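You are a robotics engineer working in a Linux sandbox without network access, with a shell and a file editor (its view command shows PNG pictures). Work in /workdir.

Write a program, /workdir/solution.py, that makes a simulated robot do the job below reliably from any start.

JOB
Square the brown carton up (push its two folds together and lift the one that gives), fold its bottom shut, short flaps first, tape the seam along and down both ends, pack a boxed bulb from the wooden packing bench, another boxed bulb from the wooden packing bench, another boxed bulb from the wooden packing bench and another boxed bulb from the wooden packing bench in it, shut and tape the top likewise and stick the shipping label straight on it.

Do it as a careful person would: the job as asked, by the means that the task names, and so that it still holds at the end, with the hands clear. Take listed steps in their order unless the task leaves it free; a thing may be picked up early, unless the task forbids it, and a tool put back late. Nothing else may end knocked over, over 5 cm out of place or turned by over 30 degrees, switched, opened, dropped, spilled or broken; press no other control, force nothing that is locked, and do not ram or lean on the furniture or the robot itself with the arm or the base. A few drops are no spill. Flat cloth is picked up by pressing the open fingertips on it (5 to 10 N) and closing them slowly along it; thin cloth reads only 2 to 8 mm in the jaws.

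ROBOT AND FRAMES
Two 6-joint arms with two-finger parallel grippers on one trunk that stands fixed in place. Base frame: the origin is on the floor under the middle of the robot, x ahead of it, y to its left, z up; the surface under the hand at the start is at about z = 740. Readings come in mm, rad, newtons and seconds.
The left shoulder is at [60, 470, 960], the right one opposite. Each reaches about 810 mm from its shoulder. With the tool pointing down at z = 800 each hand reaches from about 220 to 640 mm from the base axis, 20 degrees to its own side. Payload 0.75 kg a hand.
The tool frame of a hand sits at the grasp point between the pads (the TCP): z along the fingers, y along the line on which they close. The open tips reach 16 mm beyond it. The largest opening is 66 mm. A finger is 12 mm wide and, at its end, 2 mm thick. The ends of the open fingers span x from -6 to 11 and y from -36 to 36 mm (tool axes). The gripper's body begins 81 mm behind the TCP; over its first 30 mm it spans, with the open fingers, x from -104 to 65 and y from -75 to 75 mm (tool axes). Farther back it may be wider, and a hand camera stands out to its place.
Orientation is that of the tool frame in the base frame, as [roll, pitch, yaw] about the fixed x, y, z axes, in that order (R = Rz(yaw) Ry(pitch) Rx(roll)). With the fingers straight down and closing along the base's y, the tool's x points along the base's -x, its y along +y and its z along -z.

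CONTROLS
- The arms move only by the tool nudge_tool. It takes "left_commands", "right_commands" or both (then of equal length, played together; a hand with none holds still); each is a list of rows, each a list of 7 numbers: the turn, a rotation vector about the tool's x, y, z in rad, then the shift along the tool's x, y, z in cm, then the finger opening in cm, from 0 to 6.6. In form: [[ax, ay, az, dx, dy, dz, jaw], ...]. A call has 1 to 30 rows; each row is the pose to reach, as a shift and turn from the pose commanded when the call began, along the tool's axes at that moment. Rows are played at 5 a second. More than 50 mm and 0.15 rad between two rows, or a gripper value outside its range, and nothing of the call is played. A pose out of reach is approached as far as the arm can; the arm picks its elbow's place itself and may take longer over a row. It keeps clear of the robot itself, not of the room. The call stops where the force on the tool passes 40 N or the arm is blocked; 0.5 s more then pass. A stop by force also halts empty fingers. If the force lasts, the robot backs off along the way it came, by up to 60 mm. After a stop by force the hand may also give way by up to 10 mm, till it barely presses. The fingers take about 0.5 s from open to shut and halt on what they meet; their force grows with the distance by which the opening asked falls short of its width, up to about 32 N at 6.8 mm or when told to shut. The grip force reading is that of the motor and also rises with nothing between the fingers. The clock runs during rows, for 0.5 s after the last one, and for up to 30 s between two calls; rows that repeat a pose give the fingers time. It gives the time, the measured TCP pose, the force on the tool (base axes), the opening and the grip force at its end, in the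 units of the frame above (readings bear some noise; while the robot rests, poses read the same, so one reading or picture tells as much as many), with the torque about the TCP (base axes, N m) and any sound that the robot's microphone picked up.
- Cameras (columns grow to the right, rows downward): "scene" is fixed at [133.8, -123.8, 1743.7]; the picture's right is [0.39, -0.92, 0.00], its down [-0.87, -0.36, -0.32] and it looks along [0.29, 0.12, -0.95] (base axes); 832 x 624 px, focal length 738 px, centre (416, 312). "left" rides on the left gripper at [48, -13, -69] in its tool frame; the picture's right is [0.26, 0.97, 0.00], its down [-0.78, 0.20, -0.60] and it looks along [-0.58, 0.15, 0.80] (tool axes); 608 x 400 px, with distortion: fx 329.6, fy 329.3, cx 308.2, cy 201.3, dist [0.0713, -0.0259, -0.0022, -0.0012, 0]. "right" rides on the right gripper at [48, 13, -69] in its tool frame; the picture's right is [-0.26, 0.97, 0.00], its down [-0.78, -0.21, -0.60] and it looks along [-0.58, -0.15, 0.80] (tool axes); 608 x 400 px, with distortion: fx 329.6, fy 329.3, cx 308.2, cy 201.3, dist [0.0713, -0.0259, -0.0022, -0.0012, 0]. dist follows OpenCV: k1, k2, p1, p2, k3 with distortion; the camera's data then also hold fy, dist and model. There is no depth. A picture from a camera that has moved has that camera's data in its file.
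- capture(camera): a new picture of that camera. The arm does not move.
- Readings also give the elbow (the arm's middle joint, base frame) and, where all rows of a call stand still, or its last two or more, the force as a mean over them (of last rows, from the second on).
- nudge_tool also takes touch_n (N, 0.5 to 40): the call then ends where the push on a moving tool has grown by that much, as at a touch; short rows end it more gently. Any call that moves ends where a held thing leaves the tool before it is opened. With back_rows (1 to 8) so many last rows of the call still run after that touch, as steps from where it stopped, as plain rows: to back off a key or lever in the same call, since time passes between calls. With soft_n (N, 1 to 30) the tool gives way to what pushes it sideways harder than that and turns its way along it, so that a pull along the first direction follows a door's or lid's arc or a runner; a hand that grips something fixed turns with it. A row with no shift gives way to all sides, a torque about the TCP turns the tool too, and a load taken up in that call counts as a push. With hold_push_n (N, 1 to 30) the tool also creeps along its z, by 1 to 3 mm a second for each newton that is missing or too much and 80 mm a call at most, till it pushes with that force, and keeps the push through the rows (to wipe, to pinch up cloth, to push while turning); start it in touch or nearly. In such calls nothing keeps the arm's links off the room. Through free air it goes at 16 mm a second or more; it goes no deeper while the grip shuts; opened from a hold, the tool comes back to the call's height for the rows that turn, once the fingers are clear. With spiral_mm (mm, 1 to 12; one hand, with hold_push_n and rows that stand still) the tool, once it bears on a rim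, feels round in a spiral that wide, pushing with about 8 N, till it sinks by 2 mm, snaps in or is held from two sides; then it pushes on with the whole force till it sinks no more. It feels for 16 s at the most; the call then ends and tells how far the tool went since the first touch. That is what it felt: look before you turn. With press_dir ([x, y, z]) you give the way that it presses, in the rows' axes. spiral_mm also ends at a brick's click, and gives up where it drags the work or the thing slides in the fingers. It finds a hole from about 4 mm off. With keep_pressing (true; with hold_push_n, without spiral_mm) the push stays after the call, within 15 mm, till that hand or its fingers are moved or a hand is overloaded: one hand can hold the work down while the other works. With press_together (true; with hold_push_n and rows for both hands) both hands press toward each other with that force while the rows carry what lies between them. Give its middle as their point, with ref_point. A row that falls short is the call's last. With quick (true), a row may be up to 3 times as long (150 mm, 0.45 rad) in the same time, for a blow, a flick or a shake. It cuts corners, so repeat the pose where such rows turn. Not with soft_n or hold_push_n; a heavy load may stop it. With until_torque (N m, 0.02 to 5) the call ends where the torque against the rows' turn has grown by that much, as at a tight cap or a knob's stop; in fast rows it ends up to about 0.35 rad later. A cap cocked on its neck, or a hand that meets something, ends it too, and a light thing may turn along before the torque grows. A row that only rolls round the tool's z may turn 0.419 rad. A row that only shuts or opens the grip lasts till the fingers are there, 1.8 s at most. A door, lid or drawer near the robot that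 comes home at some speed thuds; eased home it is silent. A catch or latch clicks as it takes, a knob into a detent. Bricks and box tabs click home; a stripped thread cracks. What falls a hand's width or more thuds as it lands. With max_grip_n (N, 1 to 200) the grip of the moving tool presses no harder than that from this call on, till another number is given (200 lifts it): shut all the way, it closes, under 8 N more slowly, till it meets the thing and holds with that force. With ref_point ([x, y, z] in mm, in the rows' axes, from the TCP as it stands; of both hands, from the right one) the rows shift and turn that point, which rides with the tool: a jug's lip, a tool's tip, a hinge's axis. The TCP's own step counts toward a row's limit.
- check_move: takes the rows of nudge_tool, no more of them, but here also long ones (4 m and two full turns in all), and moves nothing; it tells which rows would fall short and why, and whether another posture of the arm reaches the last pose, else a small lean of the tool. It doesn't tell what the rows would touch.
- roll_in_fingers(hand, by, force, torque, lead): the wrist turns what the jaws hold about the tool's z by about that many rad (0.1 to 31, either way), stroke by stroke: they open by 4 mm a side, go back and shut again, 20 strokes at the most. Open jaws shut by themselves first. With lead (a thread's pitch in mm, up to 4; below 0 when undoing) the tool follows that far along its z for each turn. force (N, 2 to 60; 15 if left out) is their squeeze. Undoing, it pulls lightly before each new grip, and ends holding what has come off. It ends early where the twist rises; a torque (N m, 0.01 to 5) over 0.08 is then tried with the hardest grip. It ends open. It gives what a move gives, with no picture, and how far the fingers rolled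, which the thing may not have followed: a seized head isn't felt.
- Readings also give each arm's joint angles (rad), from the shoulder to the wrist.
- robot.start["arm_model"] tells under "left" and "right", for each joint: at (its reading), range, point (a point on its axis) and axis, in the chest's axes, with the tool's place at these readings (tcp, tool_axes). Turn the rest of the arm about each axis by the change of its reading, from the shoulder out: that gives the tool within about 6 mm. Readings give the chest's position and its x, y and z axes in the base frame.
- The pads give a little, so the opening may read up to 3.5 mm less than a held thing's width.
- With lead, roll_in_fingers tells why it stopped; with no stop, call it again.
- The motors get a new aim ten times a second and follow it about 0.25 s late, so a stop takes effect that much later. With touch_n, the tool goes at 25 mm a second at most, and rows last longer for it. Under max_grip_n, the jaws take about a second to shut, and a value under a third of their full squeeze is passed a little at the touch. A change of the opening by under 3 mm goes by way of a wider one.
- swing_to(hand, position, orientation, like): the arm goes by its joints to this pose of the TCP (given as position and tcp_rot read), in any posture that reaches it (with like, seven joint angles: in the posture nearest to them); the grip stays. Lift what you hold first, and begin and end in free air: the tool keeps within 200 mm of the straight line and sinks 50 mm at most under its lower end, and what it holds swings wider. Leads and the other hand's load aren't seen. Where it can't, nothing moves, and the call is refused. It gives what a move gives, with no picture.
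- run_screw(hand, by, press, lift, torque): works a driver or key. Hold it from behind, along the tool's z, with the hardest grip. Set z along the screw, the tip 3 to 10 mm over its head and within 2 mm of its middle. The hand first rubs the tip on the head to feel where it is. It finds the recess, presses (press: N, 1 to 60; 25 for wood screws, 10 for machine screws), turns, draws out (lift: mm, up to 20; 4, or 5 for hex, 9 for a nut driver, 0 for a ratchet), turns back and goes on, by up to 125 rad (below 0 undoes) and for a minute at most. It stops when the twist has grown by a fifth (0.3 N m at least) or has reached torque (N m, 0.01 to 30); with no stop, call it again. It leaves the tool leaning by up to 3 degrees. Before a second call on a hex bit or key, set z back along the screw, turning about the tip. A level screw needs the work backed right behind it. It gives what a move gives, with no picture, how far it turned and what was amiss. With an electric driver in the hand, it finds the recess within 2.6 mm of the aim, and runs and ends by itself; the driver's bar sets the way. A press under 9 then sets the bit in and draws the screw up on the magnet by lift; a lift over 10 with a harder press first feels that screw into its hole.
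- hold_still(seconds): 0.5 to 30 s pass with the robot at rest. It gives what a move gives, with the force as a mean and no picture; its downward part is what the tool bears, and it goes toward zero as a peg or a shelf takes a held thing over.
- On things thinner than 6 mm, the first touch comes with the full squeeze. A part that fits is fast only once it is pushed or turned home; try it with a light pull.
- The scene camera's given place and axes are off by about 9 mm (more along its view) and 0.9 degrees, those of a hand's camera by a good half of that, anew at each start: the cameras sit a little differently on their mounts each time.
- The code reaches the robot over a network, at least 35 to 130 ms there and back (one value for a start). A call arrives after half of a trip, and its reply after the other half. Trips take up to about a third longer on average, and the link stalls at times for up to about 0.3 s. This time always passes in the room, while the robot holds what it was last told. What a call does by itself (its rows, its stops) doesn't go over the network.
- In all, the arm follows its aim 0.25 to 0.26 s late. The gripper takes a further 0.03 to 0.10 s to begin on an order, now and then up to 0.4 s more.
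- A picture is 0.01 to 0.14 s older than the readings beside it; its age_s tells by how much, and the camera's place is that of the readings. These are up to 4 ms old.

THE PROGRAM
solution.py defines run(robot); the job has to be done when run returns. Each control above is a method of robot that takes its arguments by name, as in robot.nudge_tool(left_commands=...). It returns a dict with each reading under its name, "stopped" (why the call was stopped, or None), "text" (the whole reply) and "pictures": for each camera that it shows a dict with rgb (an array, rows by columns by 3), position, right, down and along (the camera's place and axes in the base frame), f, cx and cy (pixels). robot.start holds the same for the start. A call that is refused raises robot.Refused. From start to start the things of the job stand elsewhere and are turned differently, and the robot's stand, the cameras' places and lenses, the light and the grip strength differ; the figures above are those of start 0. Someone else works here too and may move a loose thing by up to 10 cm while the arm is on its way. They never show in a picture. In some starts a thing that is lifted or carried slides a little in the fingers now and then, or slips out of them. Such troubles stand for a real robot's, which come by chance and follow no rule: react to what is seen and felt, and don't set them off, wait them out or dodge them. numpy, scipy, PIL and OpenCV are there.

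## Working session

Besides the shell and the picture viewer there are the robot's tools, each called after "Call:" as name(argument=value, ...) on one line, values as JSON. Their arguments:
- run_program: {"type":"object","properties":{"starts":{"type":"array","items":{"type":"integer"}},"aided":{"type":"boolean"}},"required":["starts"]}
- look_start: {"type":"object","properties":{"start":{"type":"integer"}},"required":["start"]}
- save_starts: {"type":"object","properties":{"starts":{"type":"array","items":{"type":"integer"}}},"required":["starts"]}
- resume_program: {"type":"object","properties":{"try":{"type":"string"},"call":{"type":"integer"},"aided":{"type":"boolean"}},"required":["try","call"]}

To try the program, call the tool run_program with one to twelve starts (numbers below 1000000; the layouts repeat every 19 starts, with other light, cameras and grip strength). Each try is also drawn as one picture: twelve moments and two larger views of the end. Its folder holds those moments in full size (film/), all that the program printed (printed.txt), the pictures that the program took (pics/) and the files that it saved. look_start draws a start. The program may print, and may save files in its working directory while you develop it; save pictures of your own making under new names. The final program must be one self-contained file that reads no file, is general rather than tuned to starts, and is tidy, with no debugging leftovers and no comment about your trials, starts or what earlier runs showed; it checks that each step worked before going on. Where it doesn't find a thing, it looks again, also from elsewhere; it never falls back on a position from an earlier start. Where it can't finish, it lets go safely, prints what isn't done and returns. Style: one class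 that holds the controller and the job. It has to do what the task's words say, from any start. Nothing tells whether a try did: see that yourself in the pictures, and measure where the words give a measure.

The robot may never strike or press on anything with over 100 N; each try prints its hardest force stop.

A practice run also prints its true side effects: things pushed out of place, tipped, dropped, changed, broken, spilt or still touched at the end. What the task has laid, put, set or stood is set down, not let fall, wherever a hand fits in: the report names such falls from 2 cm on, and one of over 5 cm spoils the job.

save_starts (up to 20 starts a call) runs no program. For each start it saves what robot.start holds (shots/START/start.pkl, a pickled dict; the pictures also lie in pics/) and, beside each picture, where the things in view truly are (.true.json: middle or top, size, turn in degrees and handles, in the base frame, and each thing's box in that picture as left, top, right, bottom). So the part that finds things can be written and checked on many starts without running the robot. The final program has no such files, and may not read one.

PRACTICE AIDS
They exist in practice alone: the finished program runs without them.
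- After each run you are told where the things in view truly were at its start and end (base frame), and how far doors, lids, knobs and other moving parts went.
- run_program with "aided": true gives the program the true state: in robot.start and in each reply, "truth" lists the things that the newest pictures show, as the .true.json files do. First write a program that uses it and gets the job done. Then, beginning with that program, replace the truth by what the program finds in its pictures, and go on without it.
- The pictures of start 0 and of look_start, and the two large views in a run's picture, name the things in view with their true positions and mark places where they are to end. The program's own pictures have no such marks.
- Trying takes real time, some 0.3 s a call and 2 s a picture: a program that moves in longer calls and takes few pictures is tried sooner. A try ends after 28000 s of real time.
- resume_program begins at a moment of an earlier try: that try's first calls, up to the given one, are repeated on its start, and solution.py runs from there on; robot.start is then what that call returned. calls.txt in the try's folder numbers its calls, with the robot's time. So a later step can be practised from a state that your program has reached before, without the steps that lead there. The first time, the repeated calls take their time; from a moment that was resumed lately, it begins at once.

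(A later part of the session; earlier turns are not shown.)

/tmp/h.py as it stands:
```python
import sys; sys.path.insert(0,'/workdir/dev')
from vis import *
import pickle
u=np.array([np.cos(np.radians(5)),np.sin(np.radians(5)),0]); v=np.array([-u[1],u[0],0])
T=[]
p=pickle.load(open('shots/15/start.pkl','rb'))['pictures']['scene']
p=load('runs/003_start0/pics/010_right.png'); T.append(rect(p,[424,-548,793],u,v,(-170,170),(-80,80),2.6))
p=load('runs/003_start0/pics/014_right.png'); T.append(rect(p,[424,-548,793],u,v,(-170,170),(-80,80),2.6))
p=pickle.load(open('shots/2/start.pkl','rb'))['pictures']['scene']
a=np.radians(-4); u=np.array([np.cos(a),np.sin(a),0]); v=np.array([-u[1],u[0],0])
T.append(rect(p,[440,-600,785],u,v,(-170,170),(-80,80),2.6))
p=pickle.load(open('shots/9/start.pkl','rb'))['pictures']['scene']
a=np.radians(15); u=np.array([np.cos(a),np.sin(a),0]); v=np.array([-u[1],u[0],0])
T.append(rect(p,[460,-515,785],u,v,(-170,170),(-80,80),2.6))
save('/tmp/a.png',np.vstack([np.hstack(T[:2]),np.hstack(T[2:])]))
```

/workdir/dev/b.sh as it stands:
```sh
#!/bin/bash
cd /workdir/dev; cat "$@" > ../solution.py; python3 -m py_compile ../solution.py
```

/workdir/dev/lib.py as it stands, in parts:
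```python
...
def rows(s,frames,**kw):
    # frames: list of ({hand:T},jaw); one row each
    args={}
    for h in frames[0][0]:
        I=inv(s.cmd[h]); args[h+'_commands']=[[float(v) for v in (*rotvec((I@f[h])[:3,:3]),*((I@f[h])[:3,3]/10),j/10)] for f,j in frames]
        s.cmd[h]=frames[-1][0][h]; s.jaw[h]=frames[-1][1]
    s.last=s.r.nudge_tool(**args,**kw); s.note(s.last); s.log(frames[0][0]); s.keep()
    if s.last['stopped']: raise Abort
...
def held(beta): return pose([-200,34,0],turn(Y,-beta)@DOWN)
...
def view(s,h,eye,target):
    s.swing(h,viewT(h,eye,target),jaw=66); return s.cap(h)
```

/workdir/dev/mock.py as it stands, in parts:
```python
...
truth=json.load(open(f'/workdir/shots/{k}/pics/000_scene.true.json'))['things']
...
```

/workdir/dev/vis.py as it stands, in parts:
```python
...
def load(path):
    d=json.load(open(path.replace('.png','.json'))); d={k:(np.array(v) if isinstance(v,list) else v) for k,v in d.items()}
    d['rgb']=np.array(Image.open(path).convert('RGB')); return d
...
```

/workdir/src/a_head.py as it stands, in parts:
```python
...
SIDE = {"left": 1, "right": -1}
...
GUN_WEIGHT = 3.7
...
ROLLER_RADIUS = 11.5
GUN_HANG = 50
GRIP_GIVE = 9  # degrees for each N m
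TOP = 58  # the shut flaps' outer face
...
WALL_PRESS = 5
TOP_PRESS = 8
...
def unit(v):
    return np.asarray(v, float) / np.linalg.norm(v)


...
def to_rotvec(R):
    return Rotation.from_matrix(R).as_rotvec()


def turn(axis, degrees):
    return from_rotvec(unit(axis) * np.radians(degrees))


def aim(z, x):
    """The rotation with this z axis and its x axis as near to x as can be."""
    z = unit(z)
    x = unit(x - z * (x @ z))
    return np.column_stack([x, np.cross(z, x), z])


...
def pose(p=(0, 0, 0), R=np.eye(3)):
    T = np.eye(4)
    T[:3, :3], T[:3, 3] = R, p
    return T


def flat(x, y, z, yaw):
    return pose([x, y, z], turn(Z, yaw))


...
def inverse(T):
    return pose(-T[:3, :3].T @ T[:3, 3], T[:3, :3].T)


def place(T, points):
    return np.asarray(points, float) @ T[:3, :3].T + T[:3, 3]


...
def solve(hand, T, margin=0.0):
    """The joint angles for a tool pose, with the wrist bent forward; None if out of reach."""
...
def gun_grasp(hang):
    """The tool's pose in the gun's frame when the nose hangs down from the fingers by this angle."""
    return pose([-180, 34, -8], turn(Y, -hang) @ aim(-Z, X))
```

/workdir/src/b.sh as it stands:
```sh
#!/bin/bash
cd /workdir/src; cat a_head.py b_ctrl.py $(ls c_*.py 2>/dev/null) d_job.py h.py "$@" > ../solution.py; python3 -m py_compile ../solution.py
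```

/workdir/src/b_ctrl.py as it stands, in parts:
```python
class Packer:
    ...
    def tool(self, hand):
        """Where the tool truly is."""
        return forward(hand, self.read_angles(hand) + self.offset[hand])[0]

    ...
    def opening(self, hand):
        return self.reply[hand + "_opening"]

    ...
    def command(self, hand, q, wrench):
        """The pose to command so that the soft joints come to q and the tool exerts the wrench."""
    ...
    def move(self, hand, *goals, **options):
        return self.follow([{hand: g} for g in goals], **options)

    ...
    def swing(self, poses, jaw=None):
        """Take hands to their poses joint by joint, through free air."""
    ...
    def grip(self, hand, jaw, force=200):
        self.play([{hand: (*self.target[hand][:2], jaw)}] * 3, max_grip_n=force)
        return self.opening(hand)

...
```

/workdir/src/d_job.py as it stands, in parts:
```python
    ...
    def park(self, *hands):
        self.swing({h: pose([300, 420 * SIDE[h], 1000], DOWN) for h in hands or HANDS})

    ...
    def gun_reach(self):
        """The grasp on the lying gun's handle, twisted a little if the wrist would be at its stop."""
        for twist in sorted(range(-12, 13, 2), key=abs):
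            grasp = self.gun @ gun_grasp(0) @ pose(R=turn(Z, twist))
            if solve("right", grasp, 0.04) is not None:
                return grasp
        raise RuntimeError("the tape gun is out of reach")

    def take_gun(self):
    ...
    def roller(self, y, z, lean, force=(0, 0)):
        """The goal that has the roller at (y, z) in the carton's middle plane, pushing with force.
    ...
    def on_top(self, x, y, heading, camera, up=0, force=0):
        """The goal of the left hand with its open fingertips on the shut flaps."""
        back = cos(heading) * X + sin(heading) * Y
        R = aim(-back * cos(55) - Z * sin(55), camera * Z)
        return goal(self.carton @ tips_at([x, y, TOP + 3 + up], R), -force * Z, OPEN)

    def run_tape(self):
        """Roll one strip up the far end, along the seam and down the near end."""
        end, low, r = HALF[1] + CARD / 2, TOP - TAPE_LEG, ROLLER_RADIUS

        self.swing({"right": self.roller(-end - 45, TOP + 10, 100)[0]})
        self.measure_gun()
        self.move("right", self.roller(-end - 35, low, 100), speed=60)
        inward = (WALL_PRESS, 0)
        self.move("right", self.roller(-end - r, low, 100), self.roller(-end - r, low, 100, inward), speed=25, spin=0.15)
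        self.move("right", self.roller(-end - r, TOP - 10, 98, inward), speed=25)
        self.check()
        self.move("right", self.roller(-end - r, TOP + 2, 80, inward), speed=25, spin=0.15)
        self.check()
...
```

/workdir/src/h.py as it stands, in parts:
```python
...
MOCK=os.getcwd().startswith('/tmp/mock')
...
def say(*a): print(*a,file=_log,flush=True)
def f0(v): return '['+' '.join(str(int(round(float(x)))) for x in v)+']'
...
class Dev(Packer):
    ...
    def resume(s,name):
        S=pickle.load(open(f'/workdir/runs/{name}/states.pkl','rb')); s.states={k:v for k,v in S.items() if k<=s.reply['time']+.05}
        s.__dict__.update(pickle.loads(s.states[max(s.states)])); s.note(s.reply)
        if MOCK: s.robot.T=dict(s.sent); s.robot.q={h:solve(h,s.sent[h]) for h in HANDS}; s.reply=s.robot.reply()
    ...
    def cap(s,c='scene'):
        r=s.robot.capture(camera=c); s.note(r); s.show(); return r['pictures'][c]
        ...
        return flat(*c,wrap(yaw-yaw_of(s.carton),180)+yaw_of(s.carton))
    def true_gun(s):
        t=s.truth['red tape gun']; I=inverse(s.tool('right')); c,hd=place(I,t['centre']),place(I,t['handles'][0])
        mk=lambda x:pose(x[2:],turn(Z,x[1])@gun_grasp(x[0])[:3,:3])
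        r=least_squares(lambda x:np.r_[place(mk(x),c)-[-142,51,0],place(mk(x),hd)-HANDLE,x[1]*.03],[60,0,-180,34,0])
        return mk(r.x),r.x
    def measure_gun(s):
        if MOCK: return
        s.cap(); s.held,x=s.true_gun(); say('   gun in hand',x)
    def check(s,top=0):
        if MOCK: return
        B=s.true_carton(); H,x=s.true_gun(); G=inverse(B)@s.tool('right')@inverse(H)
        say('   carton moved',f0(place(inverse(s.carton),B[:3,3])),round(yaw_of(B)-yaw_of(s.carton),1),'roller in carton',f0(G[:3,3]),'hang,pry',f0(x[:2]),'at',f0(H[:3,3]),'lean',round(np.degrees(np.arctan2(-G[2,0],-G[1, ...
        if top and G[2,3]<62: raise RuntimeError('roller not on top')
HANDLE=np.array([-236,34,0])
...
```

```bash
cd /workdir; cut -c1-170 runs/053_start10/log.txt | grep -v "T: gun"; python3 dev/m.py last 4 .8 380,170,832,530 all
```

```text
t304.3 run_tape:373 r [559 -259 1113] e[2 2 -2] F[6 1 -2] j21.8
   T: bbf=90 carton[319 -192 876]y-37t90 fbf=90 ftf=-1 label[575 215 815]y-90t0 lbf=90 ltf=1 lw=90 rbf=90
   gun in hand [  29.01   -0.84 -187.56   32.62   -8.32]
t306.1 run_tape:375 r [551 -252 1054] e[2 2 -4] F[4 1 -5] j21.8
t308.8 run_tape:377 r [529 -236 1062] e[-2 4 4] F[0 -2 -5] j24.8
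   >> heard: rip
t311.4 run_tape:378 r [525 -233 1103] e[-1 4 -3] F[5 -3 -6] j24.8
   >> heard: rip
   carton moved [1 0 0] -0.1 roller in carton [0 -135 42] hang,pry [29 -12] at [-189 33 -8] lean 96
t314.9 run_tape:380 r [474 -194 1132] e[-4 7 5] F[4 -2 0] j24.8
   >> heard: rip
   carton moved [1 0 0] -0.1 roller in carton [4 -126 64] hang,pry [29 -12] at [-189 33 -9] lean 80
t318.3 run_tape:382 r [460 -183 1138] e[-7 10 -2] F[4 1 -3] j21.8
   >> heard: rip
   carton moved [1 0 0] -0.1 roller in carton [2 -82 69] hang,pry [29 0] at [-192 33 -11] lean 88
t320.6 run_tape:385 r [444 -175 1139] e[-4 2 3] F[3 1 7] j21.8
   carton moved [1 0 0] -0.1 roller in carton [-2 -80 69] hang,pry [29 0] at [-191 33 -11] lean 83
t322.4 run_tape:387 r [424 -163 1138] e[-1 -2 2] F[4 0 8] j21.8
   >> heard: rip
   carton moved [1 0 0] -0.1 roller in carton [-6 -54 68] hang,pry [29 0] at [-192 33 -11] lean 84
t325.0 run_tape:389 l [308 -78 994] e[4 2 -6] F[0 -1 -1] j66.0
t329.2 run_tape:390 l [357 6 1001] e[2 0 1] F[-4 3 -2] j66.0
   T: carton[318 -192 876]y-37t90
t330.5 run_tape:391 l [348 -25 967] e[1 0 2] F[-3 4 0] j66.0
t332.5 run_tape:392 l [347 -25 950] e[0 0 0] F[-2 2 16] j66.0
   T: carton[318 -193 876]y-37t90
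   carton moved [0 0 0] 0.2 roller in carton [-7 -53 68] hang,pry [29 0] at [-192 33 -11] lean 84
t337.1 run_tape:394 r [325 -84 1134] e[0 1 3] F[0 -2 8] j22.4
   >> heard: rip, rip, rip
   carton moved [0 0 0] 0.2 roller in carton [-5 21 68] hang,pry [28 -4] at [-191 34 -11] lean 68
t342.7 run_tape:397 r [191 14 1089] e[-3 1 -2] F[1 -3 0] j23.5
   carton moved [0 0 0] 0.2 roller in carton [-15 98 69] hang,pry [26 -9] at [-191 33 -11] lean 39
t345.9 run_tape:399 r [162 35 1078] e[-5 1 -9] F[0 -4 -6] j22.1
   >> heard: snap
   carton moved [0 0 0] 0.2 roller in carton [-15 174 26] hang,pry [27 4] at [-194 33 -14] lean 54
t349.3 run_tape:402 r [168 35 1069] e[4 -1 4] F[-3 2 -2] j23.8
   >> heard: rip
   carton moved [0 0 0] 0.2 roller in carton [-15 138 37] hang,pry [26 10] at [-194 33 -14] lean 43
t351.9 run_tape:404 r [168 34 1024] e[4 -2 4] F[-4 3 -2] j24.5
   >> heard: rip
   carton moved [0 0 0] 0.2 roller in carton [-27 138 -7] hang,pry [21 11] at [-195 34 -14] lean 42
t354.3 run_tape:406 r [200 9 1059] e[-4 3 6] F[-6 9 -2] j24.5
   >> heard: snap
   carton moved [0 0 0] 0.2 roller in carton [-28 144 2] hang,pry [21 11] at [-195 34 -14] lean 58
t358.1 run_tape:408 r [179 25 1165] e[-1 1 -2] F[0 0 -6] j22.4
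   carton moved [0 0 0] 0.2 roller in carton [-10 184 100] hang,pry [28 7] at [-196 33 -14] lean 63
(1444, 1152)
```

View /tmp/m.png

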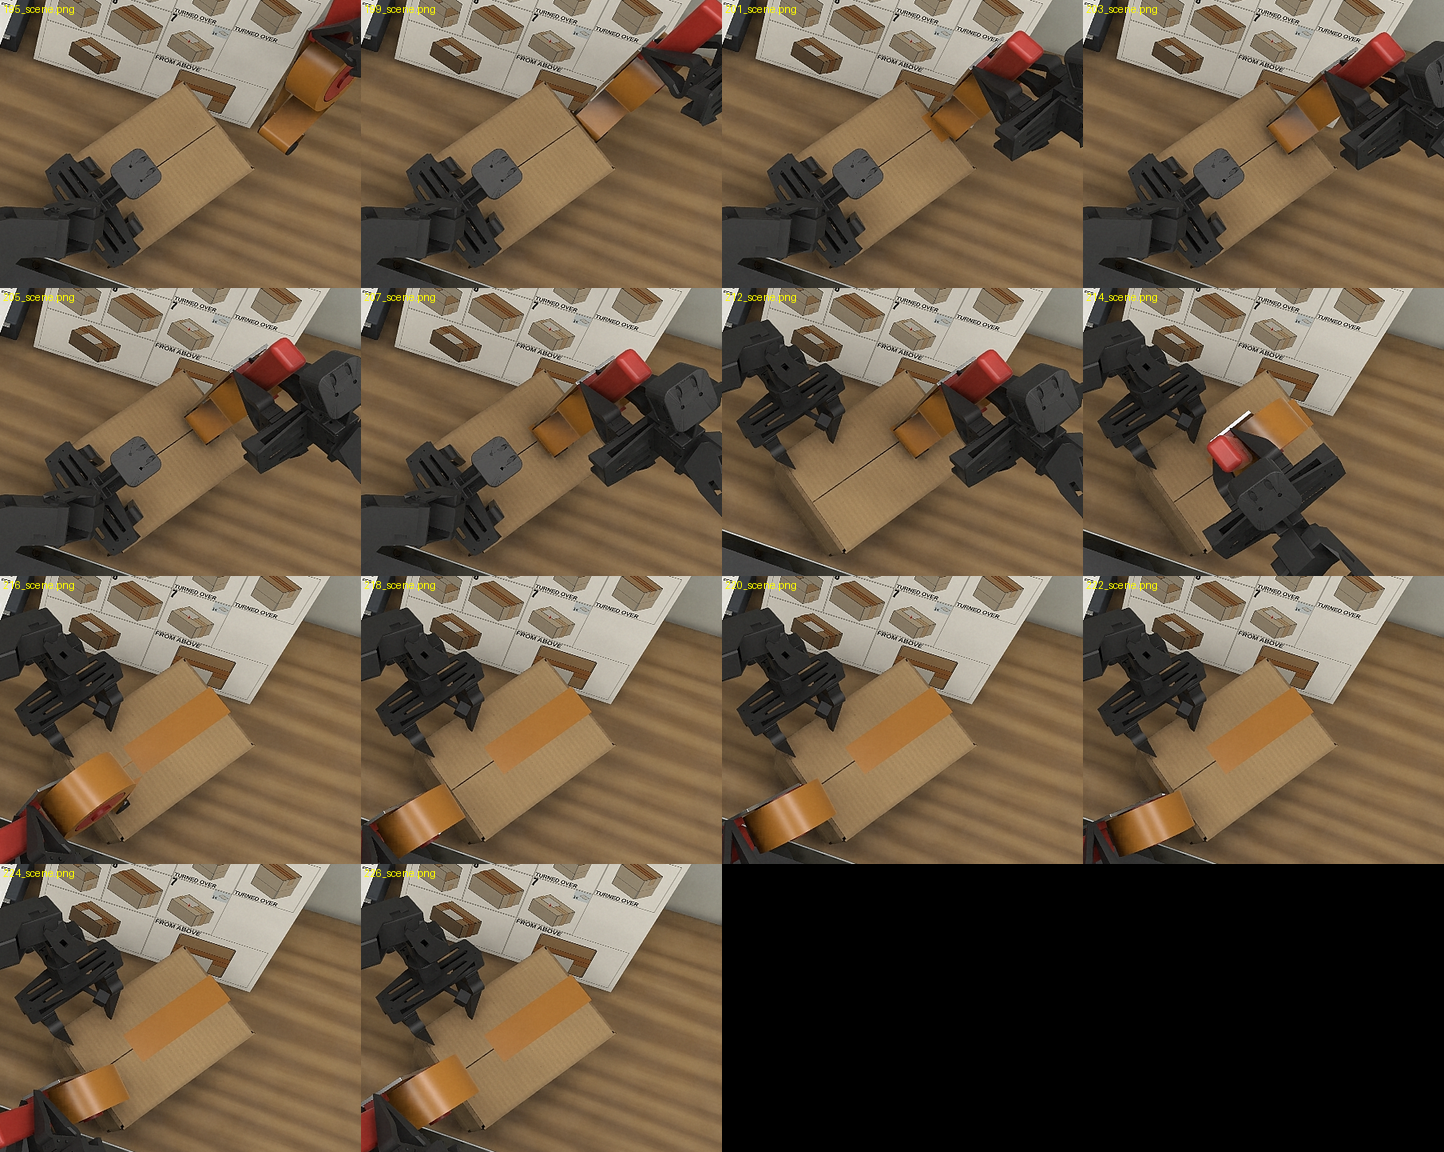

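```bash
cd /workdir/src; python3 - <<'EOF'
s=open('d_job.py').read()
a=s.index('        self.swing({"right": self.roller(-end - 45'); 
s=s[:a]+'''        self.swing({"right": self.roller(-end - 45, TOP + 10, 96)[0]})
        self.measure_gun()
        self.move("right", self.roller(-end - 35, low, 96), speed=60)
        inward = (WALL_PRESS, 0)
        self.move("right", self.roller(-end - r, low, 96), self.roller(-end - r, low, 96, inward), speed=25, spin=0.15)
        self.move("right", self.roller(-end - r, TOP - 10, 96, inward), speed=25)
        self.check()
        self.move("right", self.roller(-end - r, TOP + 2, 80, inward), speed=25, spin=0.15)
        self.check()
        self.move("right", self.roller(-end - 4, TOP + r + 2, 78, (WALL_PRESS - 2, 0)), speed=8, spin=0.05)
        self.check()
        press = (0, -TOP_PRESS)
        self.move("right", self.roller(-end + 25, TOP + r, 80, press), speed=20)
        self.check(1)
        self.move("right", self.roller(-60, TOP + r, 80, press), speed=35)
        self.move("left", self.on_top(0, 70, 90, -1), self.on_top(0, 70, 90, -1, 50), speed=60)
        self.swing({"left": self.on_top(90, 90, 0, 1, 50)[0]})
        self.move("left", self.on_top(60, 78, 0, 1, 15), speed=80)
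        self.move("left", self.on_top(60, 78, 0, 1), self.on_top(60, 78, 0, 1, force=12), speed=30)
        self.check(1)
        self.move("right", self.roller(end - 10, TOP + r, 78, press), speed=35)
        self.check(1)
        self.move("right", self.roller(end + 6, TOP + r, 76, press), speed=8)
        self.check()
        inward = (-WALL_PRESS, 0)
        self.move("right", self.roller(end + r + 4, TOP + 2, 76), self.roller(end + r + 4, TOP, 40), speed=30, spin=0.25)
        self.check()
        self.move("right", self.roller(end + r + 3, TOP - 8, 40), self.roller(end + r, TOP - 8, 40, inward), speed=15, spin=0.15)
        self.check()
        self.move("right", self.roller(end + r, low, 40, inward), speed=25)
        self.check()
        self.move("right", self.roller(end + r, low, 58, inward), spin=0.2)
        self.check()
        self.move("right", self.roller(end + r + 30, low, 58), self.roller(end + r + 30, TOP + 70, 70), speed=50)
        self.move("left", self.on_top(60, 78, 0, 1), self.on_top(60, 78, 0, 1, 60), speed=60)

    def put_gun_back(self):
        """Set the gun's nose down where it lay, then lower the handle about it."""
        nose = pose([ROLLER_RADIUS, 0, -29])
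        hang = np.degrees(np.arctan2(self.held[0, 2], -self.held[2, 2]))

        def leaning(angle, up=0):
            gun = self.gun @ nose @ pose(R=turn(Y, angle)) @ inverse(nose)
            return pose(place(gun, self.held[:3, 3]) + up * Z, self.gun_reach()[:3, :3])

        self.swing({"right": leaning(hang, 130)})
        self.move("right", leaning(hang, 15), speed=100)
        self.load["right"] = GUN_WEIGHT / 2, np.zeros(3)
        self.move("right", *[leaning(angle) for angle in np.linspace(hang, 0, 7)], speed=60)
        self.load["right"] = None
        self.grip("right", 50)
        self.move("right", leaning(0, 130), speed=100)

'''
open('d_job.py','w').write(s)
s=open('a_head.py').read()
s=s.replace("GRIP_GIVE = 9","GRIP_GIVE = 6").replace("[-180, 34, -8]","[-196, 34, -2]").replace("GUN_HANG = 50","GUN_HANG = 55")
open('a_head.py','w').write(s)
s=open('h.py').read()
a=s.index("    def true_gun"); b=s.index("    def measure_gun")
s=s[:a]+'''    def true_gun(s):
        t=s.truth['red tape gun']; T=s.tool('right')
        mk=lambda x:pose(x[3:],turn(X,x[2])@turn(Z,x[1])@gun_grasp(x[0])[:3,:3])
        def f(x):
            G=T@inverse(mk(x))
            return np.r_[place(G,[-142,51,0])-t['centre'],place(G,HANDLE)-t['handles'][0],np.degrees(np.arccos(G[2,2]))-t['tilt'],x[2]*.3,(x[4]-33)*.2]
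        r=least_squares(f,[60,0,0,-180,34,0])
        return mk(r.x),r.x
'''+s[b:]
s=s.replace("'hang,pry',f0(x[:2])","'hang,pry,twist',f0(x[:3])").replace("'carton moved'","'c'").replace("'   carton moved'","'   c'").replace("'roller in carton'","'roller'")
open('h.py','w').write(s)
EOF
cat > t1.py <<'EOF'
def go(s):
    s.resume('051_start10'); s.QUIET=True
    G=flat(424,-448,769,5); s.gun=G@pose([142,-51,0])
    s.take_gun(); s.QUIET=False
    s.run_tape(); s.QUIET=True; s.put_gun_back(); s.park(); s.cap(); say(s.truth.get('red tape gun'))
    for h,y in (('left',1),('right',-1)):
        s.view(h,place(s.carton,[-60*y if y>0 else -120,y*260,130]),place(s.carton,[0,y*120,30]))
EOF
cat >> h.py <<'EOF'
def camT(h):
    g=SIDE[h]; R=np.column_stack([[.26*g,.97,0],[-.78,.2*g,-.6],[-.58,.15*g,.8]]); U,_,V=np.linalg.svd(R)
    return pose([48,-13*g,-69],U@V)
def _view(s,h,eye,target):
    z=unit(np.array(target,float)-eye); R=aim(z,np.cross(Z,z))
    for a in sorted(range(-180,180,15),key=abs):
        T=pose(eye,R@turn(Z,a))@inverse(camT(h))
        if solve(h,T,.1) is not None: s.swing({h:T},jaw=66); return s.cap(h)
    say('no view')
Dev.view=_view
EOF
./b.sh t1.py; python3 ../dev/mock.py @274.5 | cut -c1-150
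```

```text
  ! take_gun:344 right joints [ 0.   -0.34  2.13 -0.    1.    0.28] [0.2  0.   2.14 0.   1.35 2.99]
  ! take_gun:345 right joints [0.   0.03 2.17 0.   0.55 2.99] [0.   0.34 2.26 0.   0.94 2.99]
  ! take_gun:346 right joints [0.   0.34 2.26 0.   0.55 2.99] [0.   0.34 2.26 0.   0.55 2.99]
  ! take_gun:348 right joints [ 0.   -0.09  2.03  0.    0.58  2.99] [0.   0.3  2.25 0.   1.2  2.99]
  ! take_gun:351 right joints [ 0.   -0.15  1.82  0.    1.3   2.99] [ 0.   -0.12  1.97  0.    1.47  2.99]
  ! put_gun_back:418 right joints [ 0.02  0.22  0.94 -0.56  1.56  0.41] [1.44 0.25 1.31 0.   1.62 3.01]; hands 31
  ! put_gun_back:419 right joints [0.02 0.21 1.37 0.   1.25 3.01] [0.02 0.27 1.62 0.   1.56 3.01]
  ! put_gun_back:421 right joints [0.   0.18 1.63 0.   0.55 2.99] [0.02 0.34 2.26 0.   1.23 3.01]
  ! put_gun_back:423 right joints [0.   0.34 2.26 0.   0.55 2.99] [0.   0.34 2.26 0.   0.55 2.99]
  ! put_gun_back:424 right joints [0.   0.   2.14 0.   0.61 2.99] [0.   0.28 2.25 0.   1.   2.99]
{'name': 'red tape gun', 'centre': [424.0, -448.0, 769.0], 'size': [307.0, 125.0, 58.0], 'yaw': 5.0, 'tilt': 0, 'foot_top_z': [740.0, 798.0], 'handles
mock done 41 calls 118 s
```

```bash
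cd /workdir/src; python3 - <<'EOF'
s=open('d_job.py').read()
s=s.replace('''        self.move("left", self.on_top(60, 78, 0, 1), self.on_top(60, 78, 0, 1, 60), speed=60)
''','''        self.move("left", self.on_top(60, 78, 0, 1), self.on_top(60, 78, 0, 1, 60), speed=60)
        self.park("left")
        self.move("right", self.roller(-end - 40, TOP + 60, 80))
''')
open('d_job.py','w').write(s)
EOF
./b.sh t1.py; python3 ../dev/mock.py @274.5 | cut -c1-150 | grep -v "joints"
```

```text
{'name': 'red tape gun', 'centre': [424.0, -448.0, 769.0], 'size': [307.0, 125.0, 58.0], 'yaw': 5.0, 'tilt': 0, 'foot_top_z': [740.0, 798.0], 'handles
mock done 43 calls 128 s
```

Call:
resume_program(try="051_start10", call=142, aided=true)

```text
start 10: the program ran to its end; ended at 319 s after 19 calls; force stops 0; side effects: bulb carton back bottom is still touched; bulb carton front bottom is still touched; tape gun is still touched; picture: runs/054_start10/film.png
truly, at the start (base frame, mm): brown carton middle [390.0, -40.0, 742.0], turned -90.0 degrees; boxed bulb middle [467.0, 173.0, 764.0], turned 148.0 degrees; brown carton inside top [340.0, -40.0, 823.0], turned -90.0 degrees; boxed bulb middle [309.0, 265.0, 764.0], turned -4.0 degrees; boxed bulb middle [435.0, 264.0, 764.0], turned 5.0 degrees; boxed bulb middle [303.0, 170.0, 764.0], turned 3.0 degrees; shipping label middle [575.0, 215.0, 815.0], turned -90.0 degrees; brown carton left bottom flap middle [298.0, 0.0, 748.0], turned to 0.0 degrees (shut 90.0, open 0.0); brown carton front bottom flap middle [294.0, -40.0, 742.0], turned to 0.0 degrees (shut 90.0, open 0.0); label feeder middle [601.0, 215.0, 777.0], turned -90.0 degrees; brown carton left wall middle [390.0, 0.0, 748.0], turned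 to 2.0 degrees (shut 90.0, open 0.0); brown carton back bottom flap middle [294.0, -200.0, 751.0], turned to 0.0 degrees (shut 90.0, open 0.0); brown carton back wall middle [390.0, -200.0, 751.0], turned to 178.0 degrees (shut 90.0, open 0.0); brown carton left top flap middle [482.0, 0.0, 748.0], turned to 0.0 degrees (shut 90.0, open 0.0); brown carton front top flap middle [486.0, -40.0, 742.0], turned to 0.0 degrees (shut 90.0, open 0.0); brown carton back top flap middle [486.0, -200.0, 751.0], turned to 0.0 degrees (shut 90.0, open 0.0)
truly, at the end (base frame, mm): brown carton middle [319.0, -192.0, 876.0], turned -37.0 degrees; boxed bulb middle [275.0, 376.0, 764.0], turned 88.0 degrees; brown carton inside top [368.0, -126.0, 926.0], turned -37.0 degrees; boxed bulb middle [420.0, 376.0, 764.0], turned 89.0 degrees; boxed bulb middle [491.0, 377.0, 764.0], turned -94.0 degrees; boxed bulb middle [348.0, 374.0, 764.0], turned 89.0 degrees; shipping label middle [575.0, 215.0, 815.0], turned -90.0 degrees; brown carton left bottom flap middle [303.0, -77.0, 928.0], turned to 90.0 degrees (shut 90.0, open 0.0); brown carton back bottom flap middle [393.0, -93.0, 932.0], turned to 90.3 degrees (shut 90.0, open 0.0); brown carton left wall middle [271.0, -53.0, 876.0], turned to 89.9 degrees (shut 90.0, open 0.0); brown carton front bottom flap middle [343.0, -159.0, 932.0], turned to 90.3 degrees (shut 90.0, open 0.0); red tape gun middle [476.0, -215.0, 1084.0], turned -45.0 degrees; brown carton back wall middle [417.0, -61.0, 876.0], turned to 90.1 degrees (shut 90.0, open 0.0); brown carton right bottom flap middle [433.0, -175.0, 928.0], turned to 90.0 degrees (shut 90.0, open 0.0); brown carton left top flap middle [271.0, -53.0, 784.0], turned to 0.9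 degrees (shut 90.0, open 0.0); brown carton right wall middle [465.0, -200.0, 876.0], turned to 89.9 degrees (shut 90.0, open 0.0)
truly, parts that move: brown carton left bottom flap turns from 90 (shut) to 0 (open) degrees: 0 at the start, 0 to 90 on the way, 90 at the end; brown carton front bottom flap turns from 90 (shut) to 0 (open) degrees: 0 at the start, 0 to 90.3 on the way, 90.3 at the end; brown carton left wall turns from 90 (shut) to 0 (open) degrees: 2 at the start, 2 to 89.9 on the way, 89.9 at the end; brown carton back bottom flap turns from 90 (shut) to 0 (open) degrees: 0 at the start, 0 to 90.3 on the way, 90.3 at the end; brown carton back wall turns from 90 (shut) to 0 (open) degrees: 178 at the start, 90.1 to 178 on the way, 90.1 at the end; brown carton left top flap turns from 90 (shut) to 0 (open) degrees: 0 at the start, 0 to 1 on the way, 0.9 at the end; brown carton front top flap turns from 90 (shut) to 0 (open) degrees: 0 at the start, -1 to 0 on the way, -1 at the end; brown carton back top flap turns from 90 (shut) to 0 (open) degrees: 0 at the start, 0 to 0 on the way, 0 at the end
ABORT roller not on top
```

```bash
cd /workdir; cut -c1-170 runs/054_start10/log.txt | grep -v "T: gun"; python3 dev/m.py last 4 .7 300,170,832,530 all
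```

```text
t298.9 run_tape:373 r [499 -345 1099] e[-46 -86 -36] F[-2 -1 -6] j21.8
   T: bbf=90 carton[319 -192 876]y-37t90 fbf=90 ftf=-1 label[575 215 815]y-90t0 lbf=90 ltf=1 lw=90 rbf=90
t303.2 run_tape:373 r [546 -258 1138] e[0 0 2] F[-4 -1 -6] j21.8
   gun in hand [  48.87    0.08    0.31 -203.07   32.84   -8.83]
t305.0 run_tape:375 r [543 -246 1074] e[2 1 -4] F[6 2 -3] j21.8
t307.4 run_tape:377 r [521 -229 1081] e[-1 4 3] F[2 -4 -5] j24.1
   >> heard: rip
t309.9 run_tape:378 r [519 -229 1125] e[-4 4 2] F[0 -4 -6] j24.1
   >> heard: rip
   c [0 0 0] -0.2 roller [-2 -138 46] hang,pry,twist [48 -10 1] at [-205 33 -9] lean 93
t313.1 run_tape:380 r [475 -193 1143] e[-2 6 1] F[6 -1 0] j24.5
   T: carton[318 -192 876]y-37t90
   >> heard: rip
   T: carton[319 -192 876]y-37t90
   c [1 0 0] -0.3 roller [-4 -133 60] hang,pry,twist [47 -9 4] at [-205 34 -9] lean 79
t316.3 run_tape:382 r [462 -182 1149] e[-4 8 -4] F[3 0 -4] j23.8
   c [1 0 0] -0.3 roller [-4 -127 66] hang,pry,twist [47 -8 3] at [-206 33 -10] lean 76
t318.3 run_tape:385 r [454 -183 1139] e[6 -6 -13] F[4 0 -1] j23.5
   c [1 0 0] -0.3 roller [-14 -135 57] hang,pry,twist [48 -7 3] at [-206 33 -10] lean 72
ABORT roller not on top
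Traceback (most recent call last):
  File "solution.py", line 530, in run
    try: go(s)
         ~~^^^
  File "solution.py", line 546, in go
    s.run_tape(); s.QUIET=True; s.put_gun_back(); s.park(); s.cap(); say(s.truth.get('red tape gun'))
    ~~~~~~~~~~^^
  File "solution.py", line 386, in run_tape
    self.check(1)
    ~~~~~~~~~~^^^
  File "solution.py", line 526, in check
    if top and G[2,3]<62: raise RuntimeError('roller not on top')
                          ^^^^^^^^^^^^^^^^^^^^^^^^^^^^^^^^^^^^^^^
RuntimeError: roller not on top

(1488, 502)
```

View /tmp/m.png

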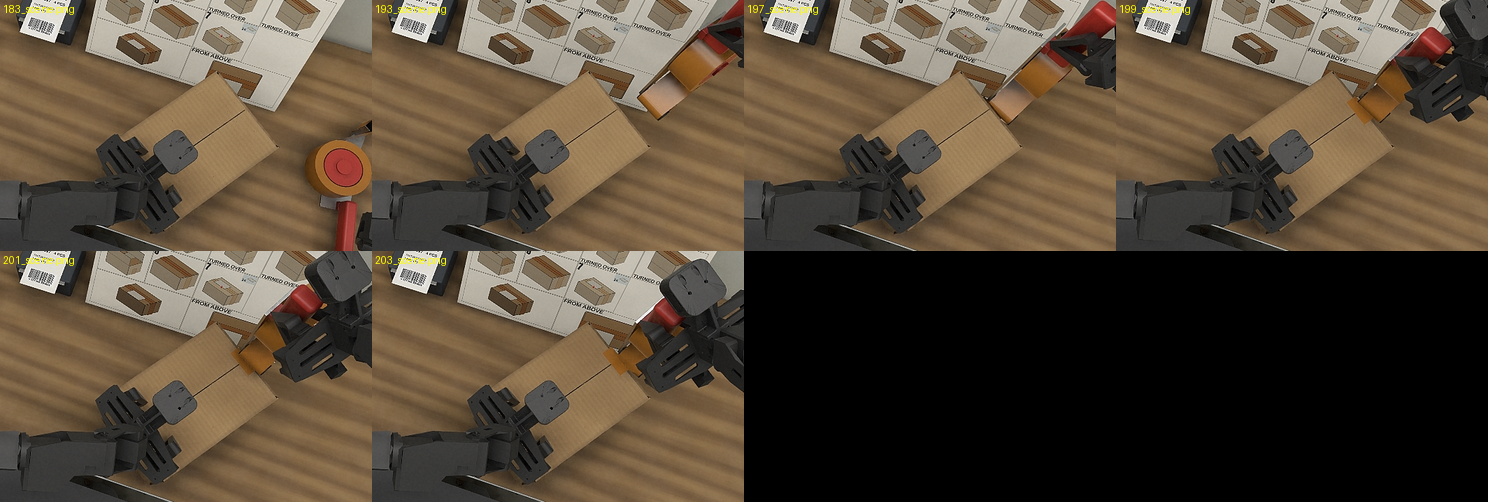

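```bash
cd /workdir/src; python3 - <<'EOF'
s=open('d_job.py').read()
s=s.replace('''        self.move("right", self.roller(-end - 4, TOP + r + 2, 78, (WALL_PRESS - 2, 0)), speed=8, spin=0.05)
''','''        for rise in range(0, 22, 3):
            self.move("right", self.roller(-end - 6, TOP + r - 3 + rise, 78, (WALL_PRESS - 2, 0)), speed=8, spin=0.05)
            if self.opening("right") < relaxed + 0.4:
                break
''').replace('''        self.measure_gun()
''','''        self.measure_gun()
        relaxed = self.opening("right")
''')
open('d_job.py','w').write(s)
EOF
sed -i 's/\[-196, 34, -2\]/[-184, 34, -2]/; s/GUN_HANG = 55/GUN_HANG = 47/' a_head.py; ./b.sh t1.py; python3 ../dev/mock.py @274.5 | cut -c1-150 | grep -v "joints"
```

```text
{'name': 'red tape gun', 'centre': [424.0, -448.0, 769.0], 'size': [307.0, 125.0, 58.0], 'yaw': 5.0, 'tilt': 0, 'foot_top_z': [740.0, 798.0], 'handles
mock done 43 calls 127 s
```

Call:
resume_program(try="051_start10", call=142, aided=true)

```text
start 10: the program ran to its end; ended at 409 s after 56 calls; force stops 0; side effects: none; picture: runs/055_start10/film.png
truly, at the start (base frame, mm): brown carton middle [390.0, -40.0, 742.0], turned -90.0 degrees; boxed bulb middle [467.0, 173.0, 764.0], turned 148.0 degrees; brown carton inside top [340.0, -40.0, 823.0], turned -90.0 degrees; boxed bulb middle [309.0, 265.0, 764.0], turned -4.0 degrees; boxed bulb middle [435.0, 264.0, 764.0], turned 5.0 degrees; boxed bulb middle [303.0, 170.0, 764.0], turned 3.0 degrees; shipping label middle [575.0, 215.0, 815.0], turned -90.0 degrees; brown carton left bottom flap middle [298.0, 0.0, 748.0], turned to 0.0 degrees (shut 90.0, open 0.0); brown carton front bottom flap middle [294.0, -40.0, 742.0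], turned to 0.0 degrees (shut 90.0, open 0.0); label feeder middle [601.0, 215.0, 777.0], turned -90.0 degrees; brown carton left wall middle [390.0, 0.0, 748.0], turned to 2.0 degrees (shut 90.0, open 0.0); brown carton back bottom flap middle [294.0, -200.0, 751.0], turned to 0.0 degrees (shut 90.0, open 0.0); brown carton back wall middle [390.0, -200.0, 751.0], turned to 178.0 degrees (shut 90.0, open 0.0); brown carton left top flap middle [482.0, 0.0, 748.0], turned to 0.0 degrees (shut 90.0, open 0.0); brown carton front top flap middle [486.0, -40.0, 742.0], turned to 0.0 degrees (shut 90.0, open 0.0); brown carton back top flap middle [486.0, -200.0, 751.0], turned to 0.0 degrees (shut 90.0, open 0.0)
truly, at the end (base frame, mm): brown carton middle [318.0, -192.0, 876.0], turned -37.0 degrees; boxed bulb middle [275.0, 376.0, 764.0], turned 88.0 degrees; brown carton inside top [367.0, -127.0, 926.0], turned -37.0 degrees; boxed bulb middle [420.0, 376.0, 764.0], turned 89.0 degrees; boxed bulb middle [491.0, 377.0, 764.0], turned -94.0 degrees; boxed bulb middle [348.0, 374.0, 764.0], turned 89.0 degrees; shipping label middle [575.0, 215.0, 815.0], turned -90.0 degrees; brown carton left wall middle [270.0, -54.0, 876.0], turned to 89.9 degrees (shut 90.0, open 0.0); brown carton left bottom flap middle [303.0, -78.0, 928.0], turned to 90.0 degrees (shut 90.0, open 0.0); brown carton right wall middle [465.0, -200.0, 876.0], turned to 89.9 degrees (shut 90.0, open 0.0); brown carton right bottom flap middle [432.0, -176.0, 928.0], turned to 90.0 degrees (shut 90.0, open 0.0); brown carton left top flap middle [271.0, -54.0, 784.0], turned to 0.9 degrees (shut 90.0, open 0.0); brown carton front bottom flap middle [343.0, -160.0, 932.0], turned to 90.2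 degrees (shut 90.0, open 0.0); brown carton right top flap middle [465.0, -200.0, 784.0], turned to -0.0 degrees (shut 90.0, open 0.0); brown carton back bottom flap middle [392.0, -94.0, 932.0], turned to 90.3 degrees (shut 90.0, open 0.0); red tape gun middle [426.0, -447.0, 769.0], turned 9.0 degrees
truly, parts that move: brown carton left bottom flap turns from 90 (shut) to 0 (open) degrees: 0 at the start, 0 to 90 on the way, 90 at the end; brown carton front bottom flap turns from 90 (shut) to 0 (open) degrees: 0 at the start, 0 to 90.3 on the way, 90.2 at the end; brown carton left wall turns from 90 (shut) to 0 (open) degrees: 2 at the start, 2 to 89.9 on the way, 89.9 at the end; brown carton back bottom flap turns from 90 (shut) to 0 (open) degrees: 0 at the start, 0 to 90.3 on the way, 90.3 at the end; brown carton back wall turns from 90 (shut) to 0 (open) degrees: 178 at the start, 90.1 to 178 on the way, 90.1 at the end; brown carton left top flap turns from 90 (shut) to 0 (open) degrees: 0 at the start, 0 to 1 on the way, 0.9 at the end; brown carton front top flap turns from 90 (shut) to 0 (open) degrees: 0 at the start, -1.1 to 0 on the way, -0.4 at the end; brown carton back top flap turns from 90 (shut) to 0 (open) degrees: 0 at the start, 0 to 0 on the way, 0 at the end
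```

```bash
cd /workdir; cut -c1-170 runs/055_start10/log.txt | grep -v "T: gun"; python3 dev/m.py last 4 .7 300,170,832,530 $(ls runs/055_start10/pics | tail -8 | cut -c1-3)
```

```text
t299.0 run_tape:373 r [497 -340 1084] e[-47 -81 -39] F[-4 0 -5] j21.8
   T: bbf=90 carton[319 -192 876]y-37t90 fbf=90 ftf=-1 label[575 215 815]y-90t0 lbf=90 ltf=1 lw=90 rbf=90
t303.3 run_tape:373 r [545 -257 1124] e[0 1 1] F[-4 -1 -6] j21.8
   gun in hand [  49.09   -0.21    0.21 -191.67   32.94   -8.44]
t305.1 run_tape:376 r [540 -245 1069] e[0 2 3] F[0 0 -2] j21.8
t307.5 run_tape:378 r [521 -232 1067] e[-1 1 1] F[2 -5 -5] j23.8
   >> heard: rip
t310.0 run_tape:379 r [519 -230 1112] e[-2 3 0] F[1 -4 -6] j24.1
   >> heard: rip
   c [1 1 0] 0.0 roller [-4 -137 46] hang,pry,twist [48 -9 0] at [-193 33 -9] lean 94
t313.3 run_tape:381 r [473 -192 1135] e[-6 9 5] F[5 -1 2] j24.1
   >> heard: rip
   c [1 0 0] -0.1 roller [-3 -128 63] hang,pry,twist [47 -9 3] at [-193 34 -10] lean 79
t315.9 run_tape:384 r [464 -186 1135] e[-4 7 -2] F[5 1 -2] j23.8
t316.9 run_tape:384 r [464 -186 1139] e[-5 7 0] F[1 -1 -4] j23.5
t318.0 run_tape:384 r [459 -182 1142] e[-9 11 -1] F[-2 -1 -6] j21.8
   c [1 0 0] -0.1 roller [-3 -93 69] hang,pry,twist [48 0 0] at [-195 33 -11] lean 84
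t320.2 run_tape:389 r [447 -178 1142] e[-2 0 2] F[3 2 8] j21.8
   >> heard: rip
   c [1 0 0] -0.1 roller [-7 -93 69] hang,pry,twist [48 0 1] at [-195 33 -11] lean 81
t322.2 run_tape:391 r [423 -161 1142] e[3 -5 2] F[3 1 8] j21.8
   >> heard: rip
t324.7 run_tape:392 l [308 -79 994] e[3 1 -6] F[1 0 -2] j66.0
   T: carton[318 -192 876]y-37t90
t328.9 run_tape:393 l [356 8 1001] e[1 2 1] F[-3 4 -1] j66.0
t330.3 run_tape:394 l [345 -26 966] e[-2 -1 1] F[-3 4 1] j66.0
t332.4 run_tape:395 l [345 -26 950] e[-1 -1 0] F[2 -3 19] j66.0
   c [0 0 0] 0.2 roller [-10 -71 68] hang,pry,twist [48 -1 0] at [-195 33 -11] lean 78
t338.4 run_tape:397 r [283 -53 1142] e[6 -4 2] F[2 -3 6] j21.8
   >> heard: rip, rip, rip, rip
   c [0 0 0] 0.2 roller [-5 98 69] hang,pry,twist [48 -1 0] at [-195 33 -11] lean 76
t342.2 run_tape:399 r [266 -39 1141] e[7 -4 1] F[2 -3 7] j21.8
   >> heard: rip
   T: ftf=0
   c [0 0 0] 0.2 roller [-8 115 68] hang,pry,twist [48 -1 1] at [-195 33 -12] lean 75
t348.0 run_tape:402 r [163 38 1085] e[0 0 2] F[1 -5 -5] j21.8
   c [0 0 0] 0.2 roller [-5 135 57] hang,pry,twist [48 0 0] at [-195 33 -12] lean 40
t349.9 run_tape:404 r [169 34 1079] e[3 -1 4] F[-3 3 -4] j24.1
   >> heard: rip
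   c [0 0 0] 0.2 roller [-13 137 44] hang,pry,twist [44 8 -6] at [-197 32 -12] lean 43
t352.8 run_tape:406 r [169 34 1031] e[3 -1 4] F[-5 3 -2] j24.1
   c [0 0 0] 0.2 roller [-14 137 -4] hang,pry,twist [44 9 -7] at [-197 32 -12] lean 44
t355.2 run_tape:408 r [203 7 1066] e[-4 3 7] F[-6 8 0] j24.5
   >> heard: snap
   c [0 0 0] 0.2 roller [-13 144 3] hang,pry,twist [43 9 -6] at [-196 32 -12] lean 60
t359.6 run_tape:410 r [215 0 1193] e[0 1 -3] F[0 0 -6] j23.5
t362.0 run_tape:411 l [347 -26 1007] e[0 0 -3] F[-2 2 -1] j66.0
t366.7 park:300 l [300 420 1000] e[0 0 0] F[2 -1 0] j66.0
t369.5 run_tape:413 r [501 -223 1188] e[0 -5 -1] F[-2 -2 -7] j22.8
{'name': 'red tape gun', 'centre': [426.0, -447.0, 769.0], 'size': [307.0, 125.0, 58.0], 'yaw': 9.0, 'tilt': 0, 'foot_top_z': [740.0, 798.0], 'handles': [[336.0, -478.0, 
   T: rtf=0
(1700, 560)
```

View /tmp/m.png

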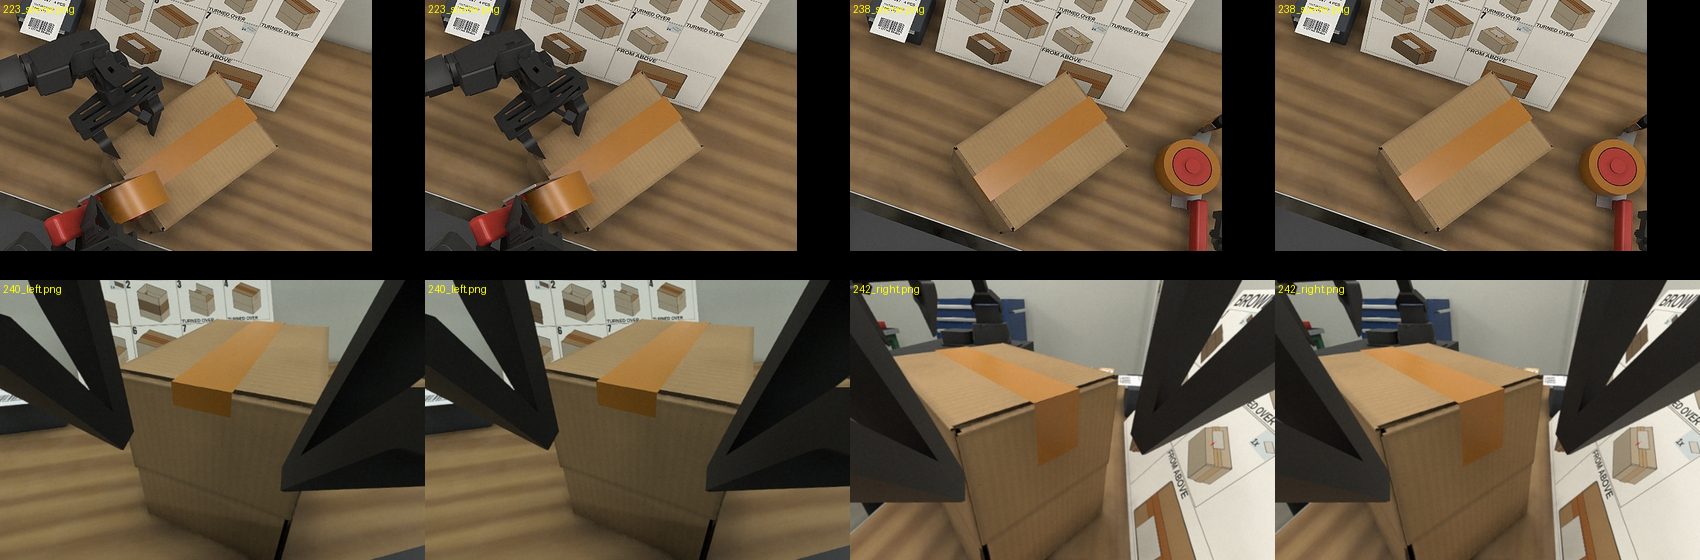

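```bash
cd /workdir/src; cat > t1.py <<'EOF'
def go(s):
    s.resume('055_start10'); end,low,r=121.75,3,11.5
    s.carton=s.carton@pose([4,0,0]); 
    s.move("right", s.roller(end + r + 3, TOP - 8, 38),speed=15); s.check()
    for F,z in ((1.5,50),(1.5,38),(2.5,38),(2.5,24),(3.3,24),(3.3,3)):
        s.move("right", s.roller(end + r, z, 38, (-F,0)), speed=20, spin=0.15); say(F,z); s.check()
    s.move("right", s.roller(end + r, 3, 58, (-3,0)), spin=0.2); s.check()
    s.move("right", s.roller(end + r + 30, low, 58), s.roller(end + r + 30, TOP + 70, 70), speed=50)
    s.QUIET=True
    s.move("left", s.on_top(60, 78, 0, 1), s.on_top(60, 78, 0, 1, 60), speed=60); s.park('left')
    if not MOCK:
      B=s.carton
      for x,y,yaw in ((365,-128,53),(390,-150,45),(400,-170,40)):
       for lean in (34,42):
        s.carton=flat(x,y,796,yaw); rows=[]
        for z in (80,60,40,30,20,10,0):
            T,W,_=s.roller(end+r,z,lean,(-3.5,0)); q=solve('right',T)
            if q is None: break
            a,k=s.angles['right'],s.slack['right']; D=inverse(s.sent['right'])@s.command('right',q,W); s.angles['right'],s.slack['right']=a,k
            rows.append(np.r_[to_rotvec(D[:3,:3]),D[:3,3]/10,0].tolist())
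        say(x,y,yaw,lean,len(rows),f0(T[:3,3]),s.robot.check_move(right_commands=rows)['text'][:260] if rows else '')
      s.carton=B
    s.move("right", s.roller(-end - 40, TOP + 60, 80))
    s.view('left',place(s.carton,[-60,260,130]),place(s.carton,[0,120,30]))
    s.view('left',[330,250,1250],[80,0,890])
EOF
./b.sh t1.py; grep -n " 348\." ../runs/055_start10/calls.txt;  python3 ../dev/mock.py @348.1 | cut -c1-150 | grep -v "joints"
```

```text
174:174 348.0 s nudge_tool
175:175 348.1 s capture
1.5 50
1.5 38
2.5 38
2.5 24
3.3 24
3.3 3
mock done 17 calls 33 s
```

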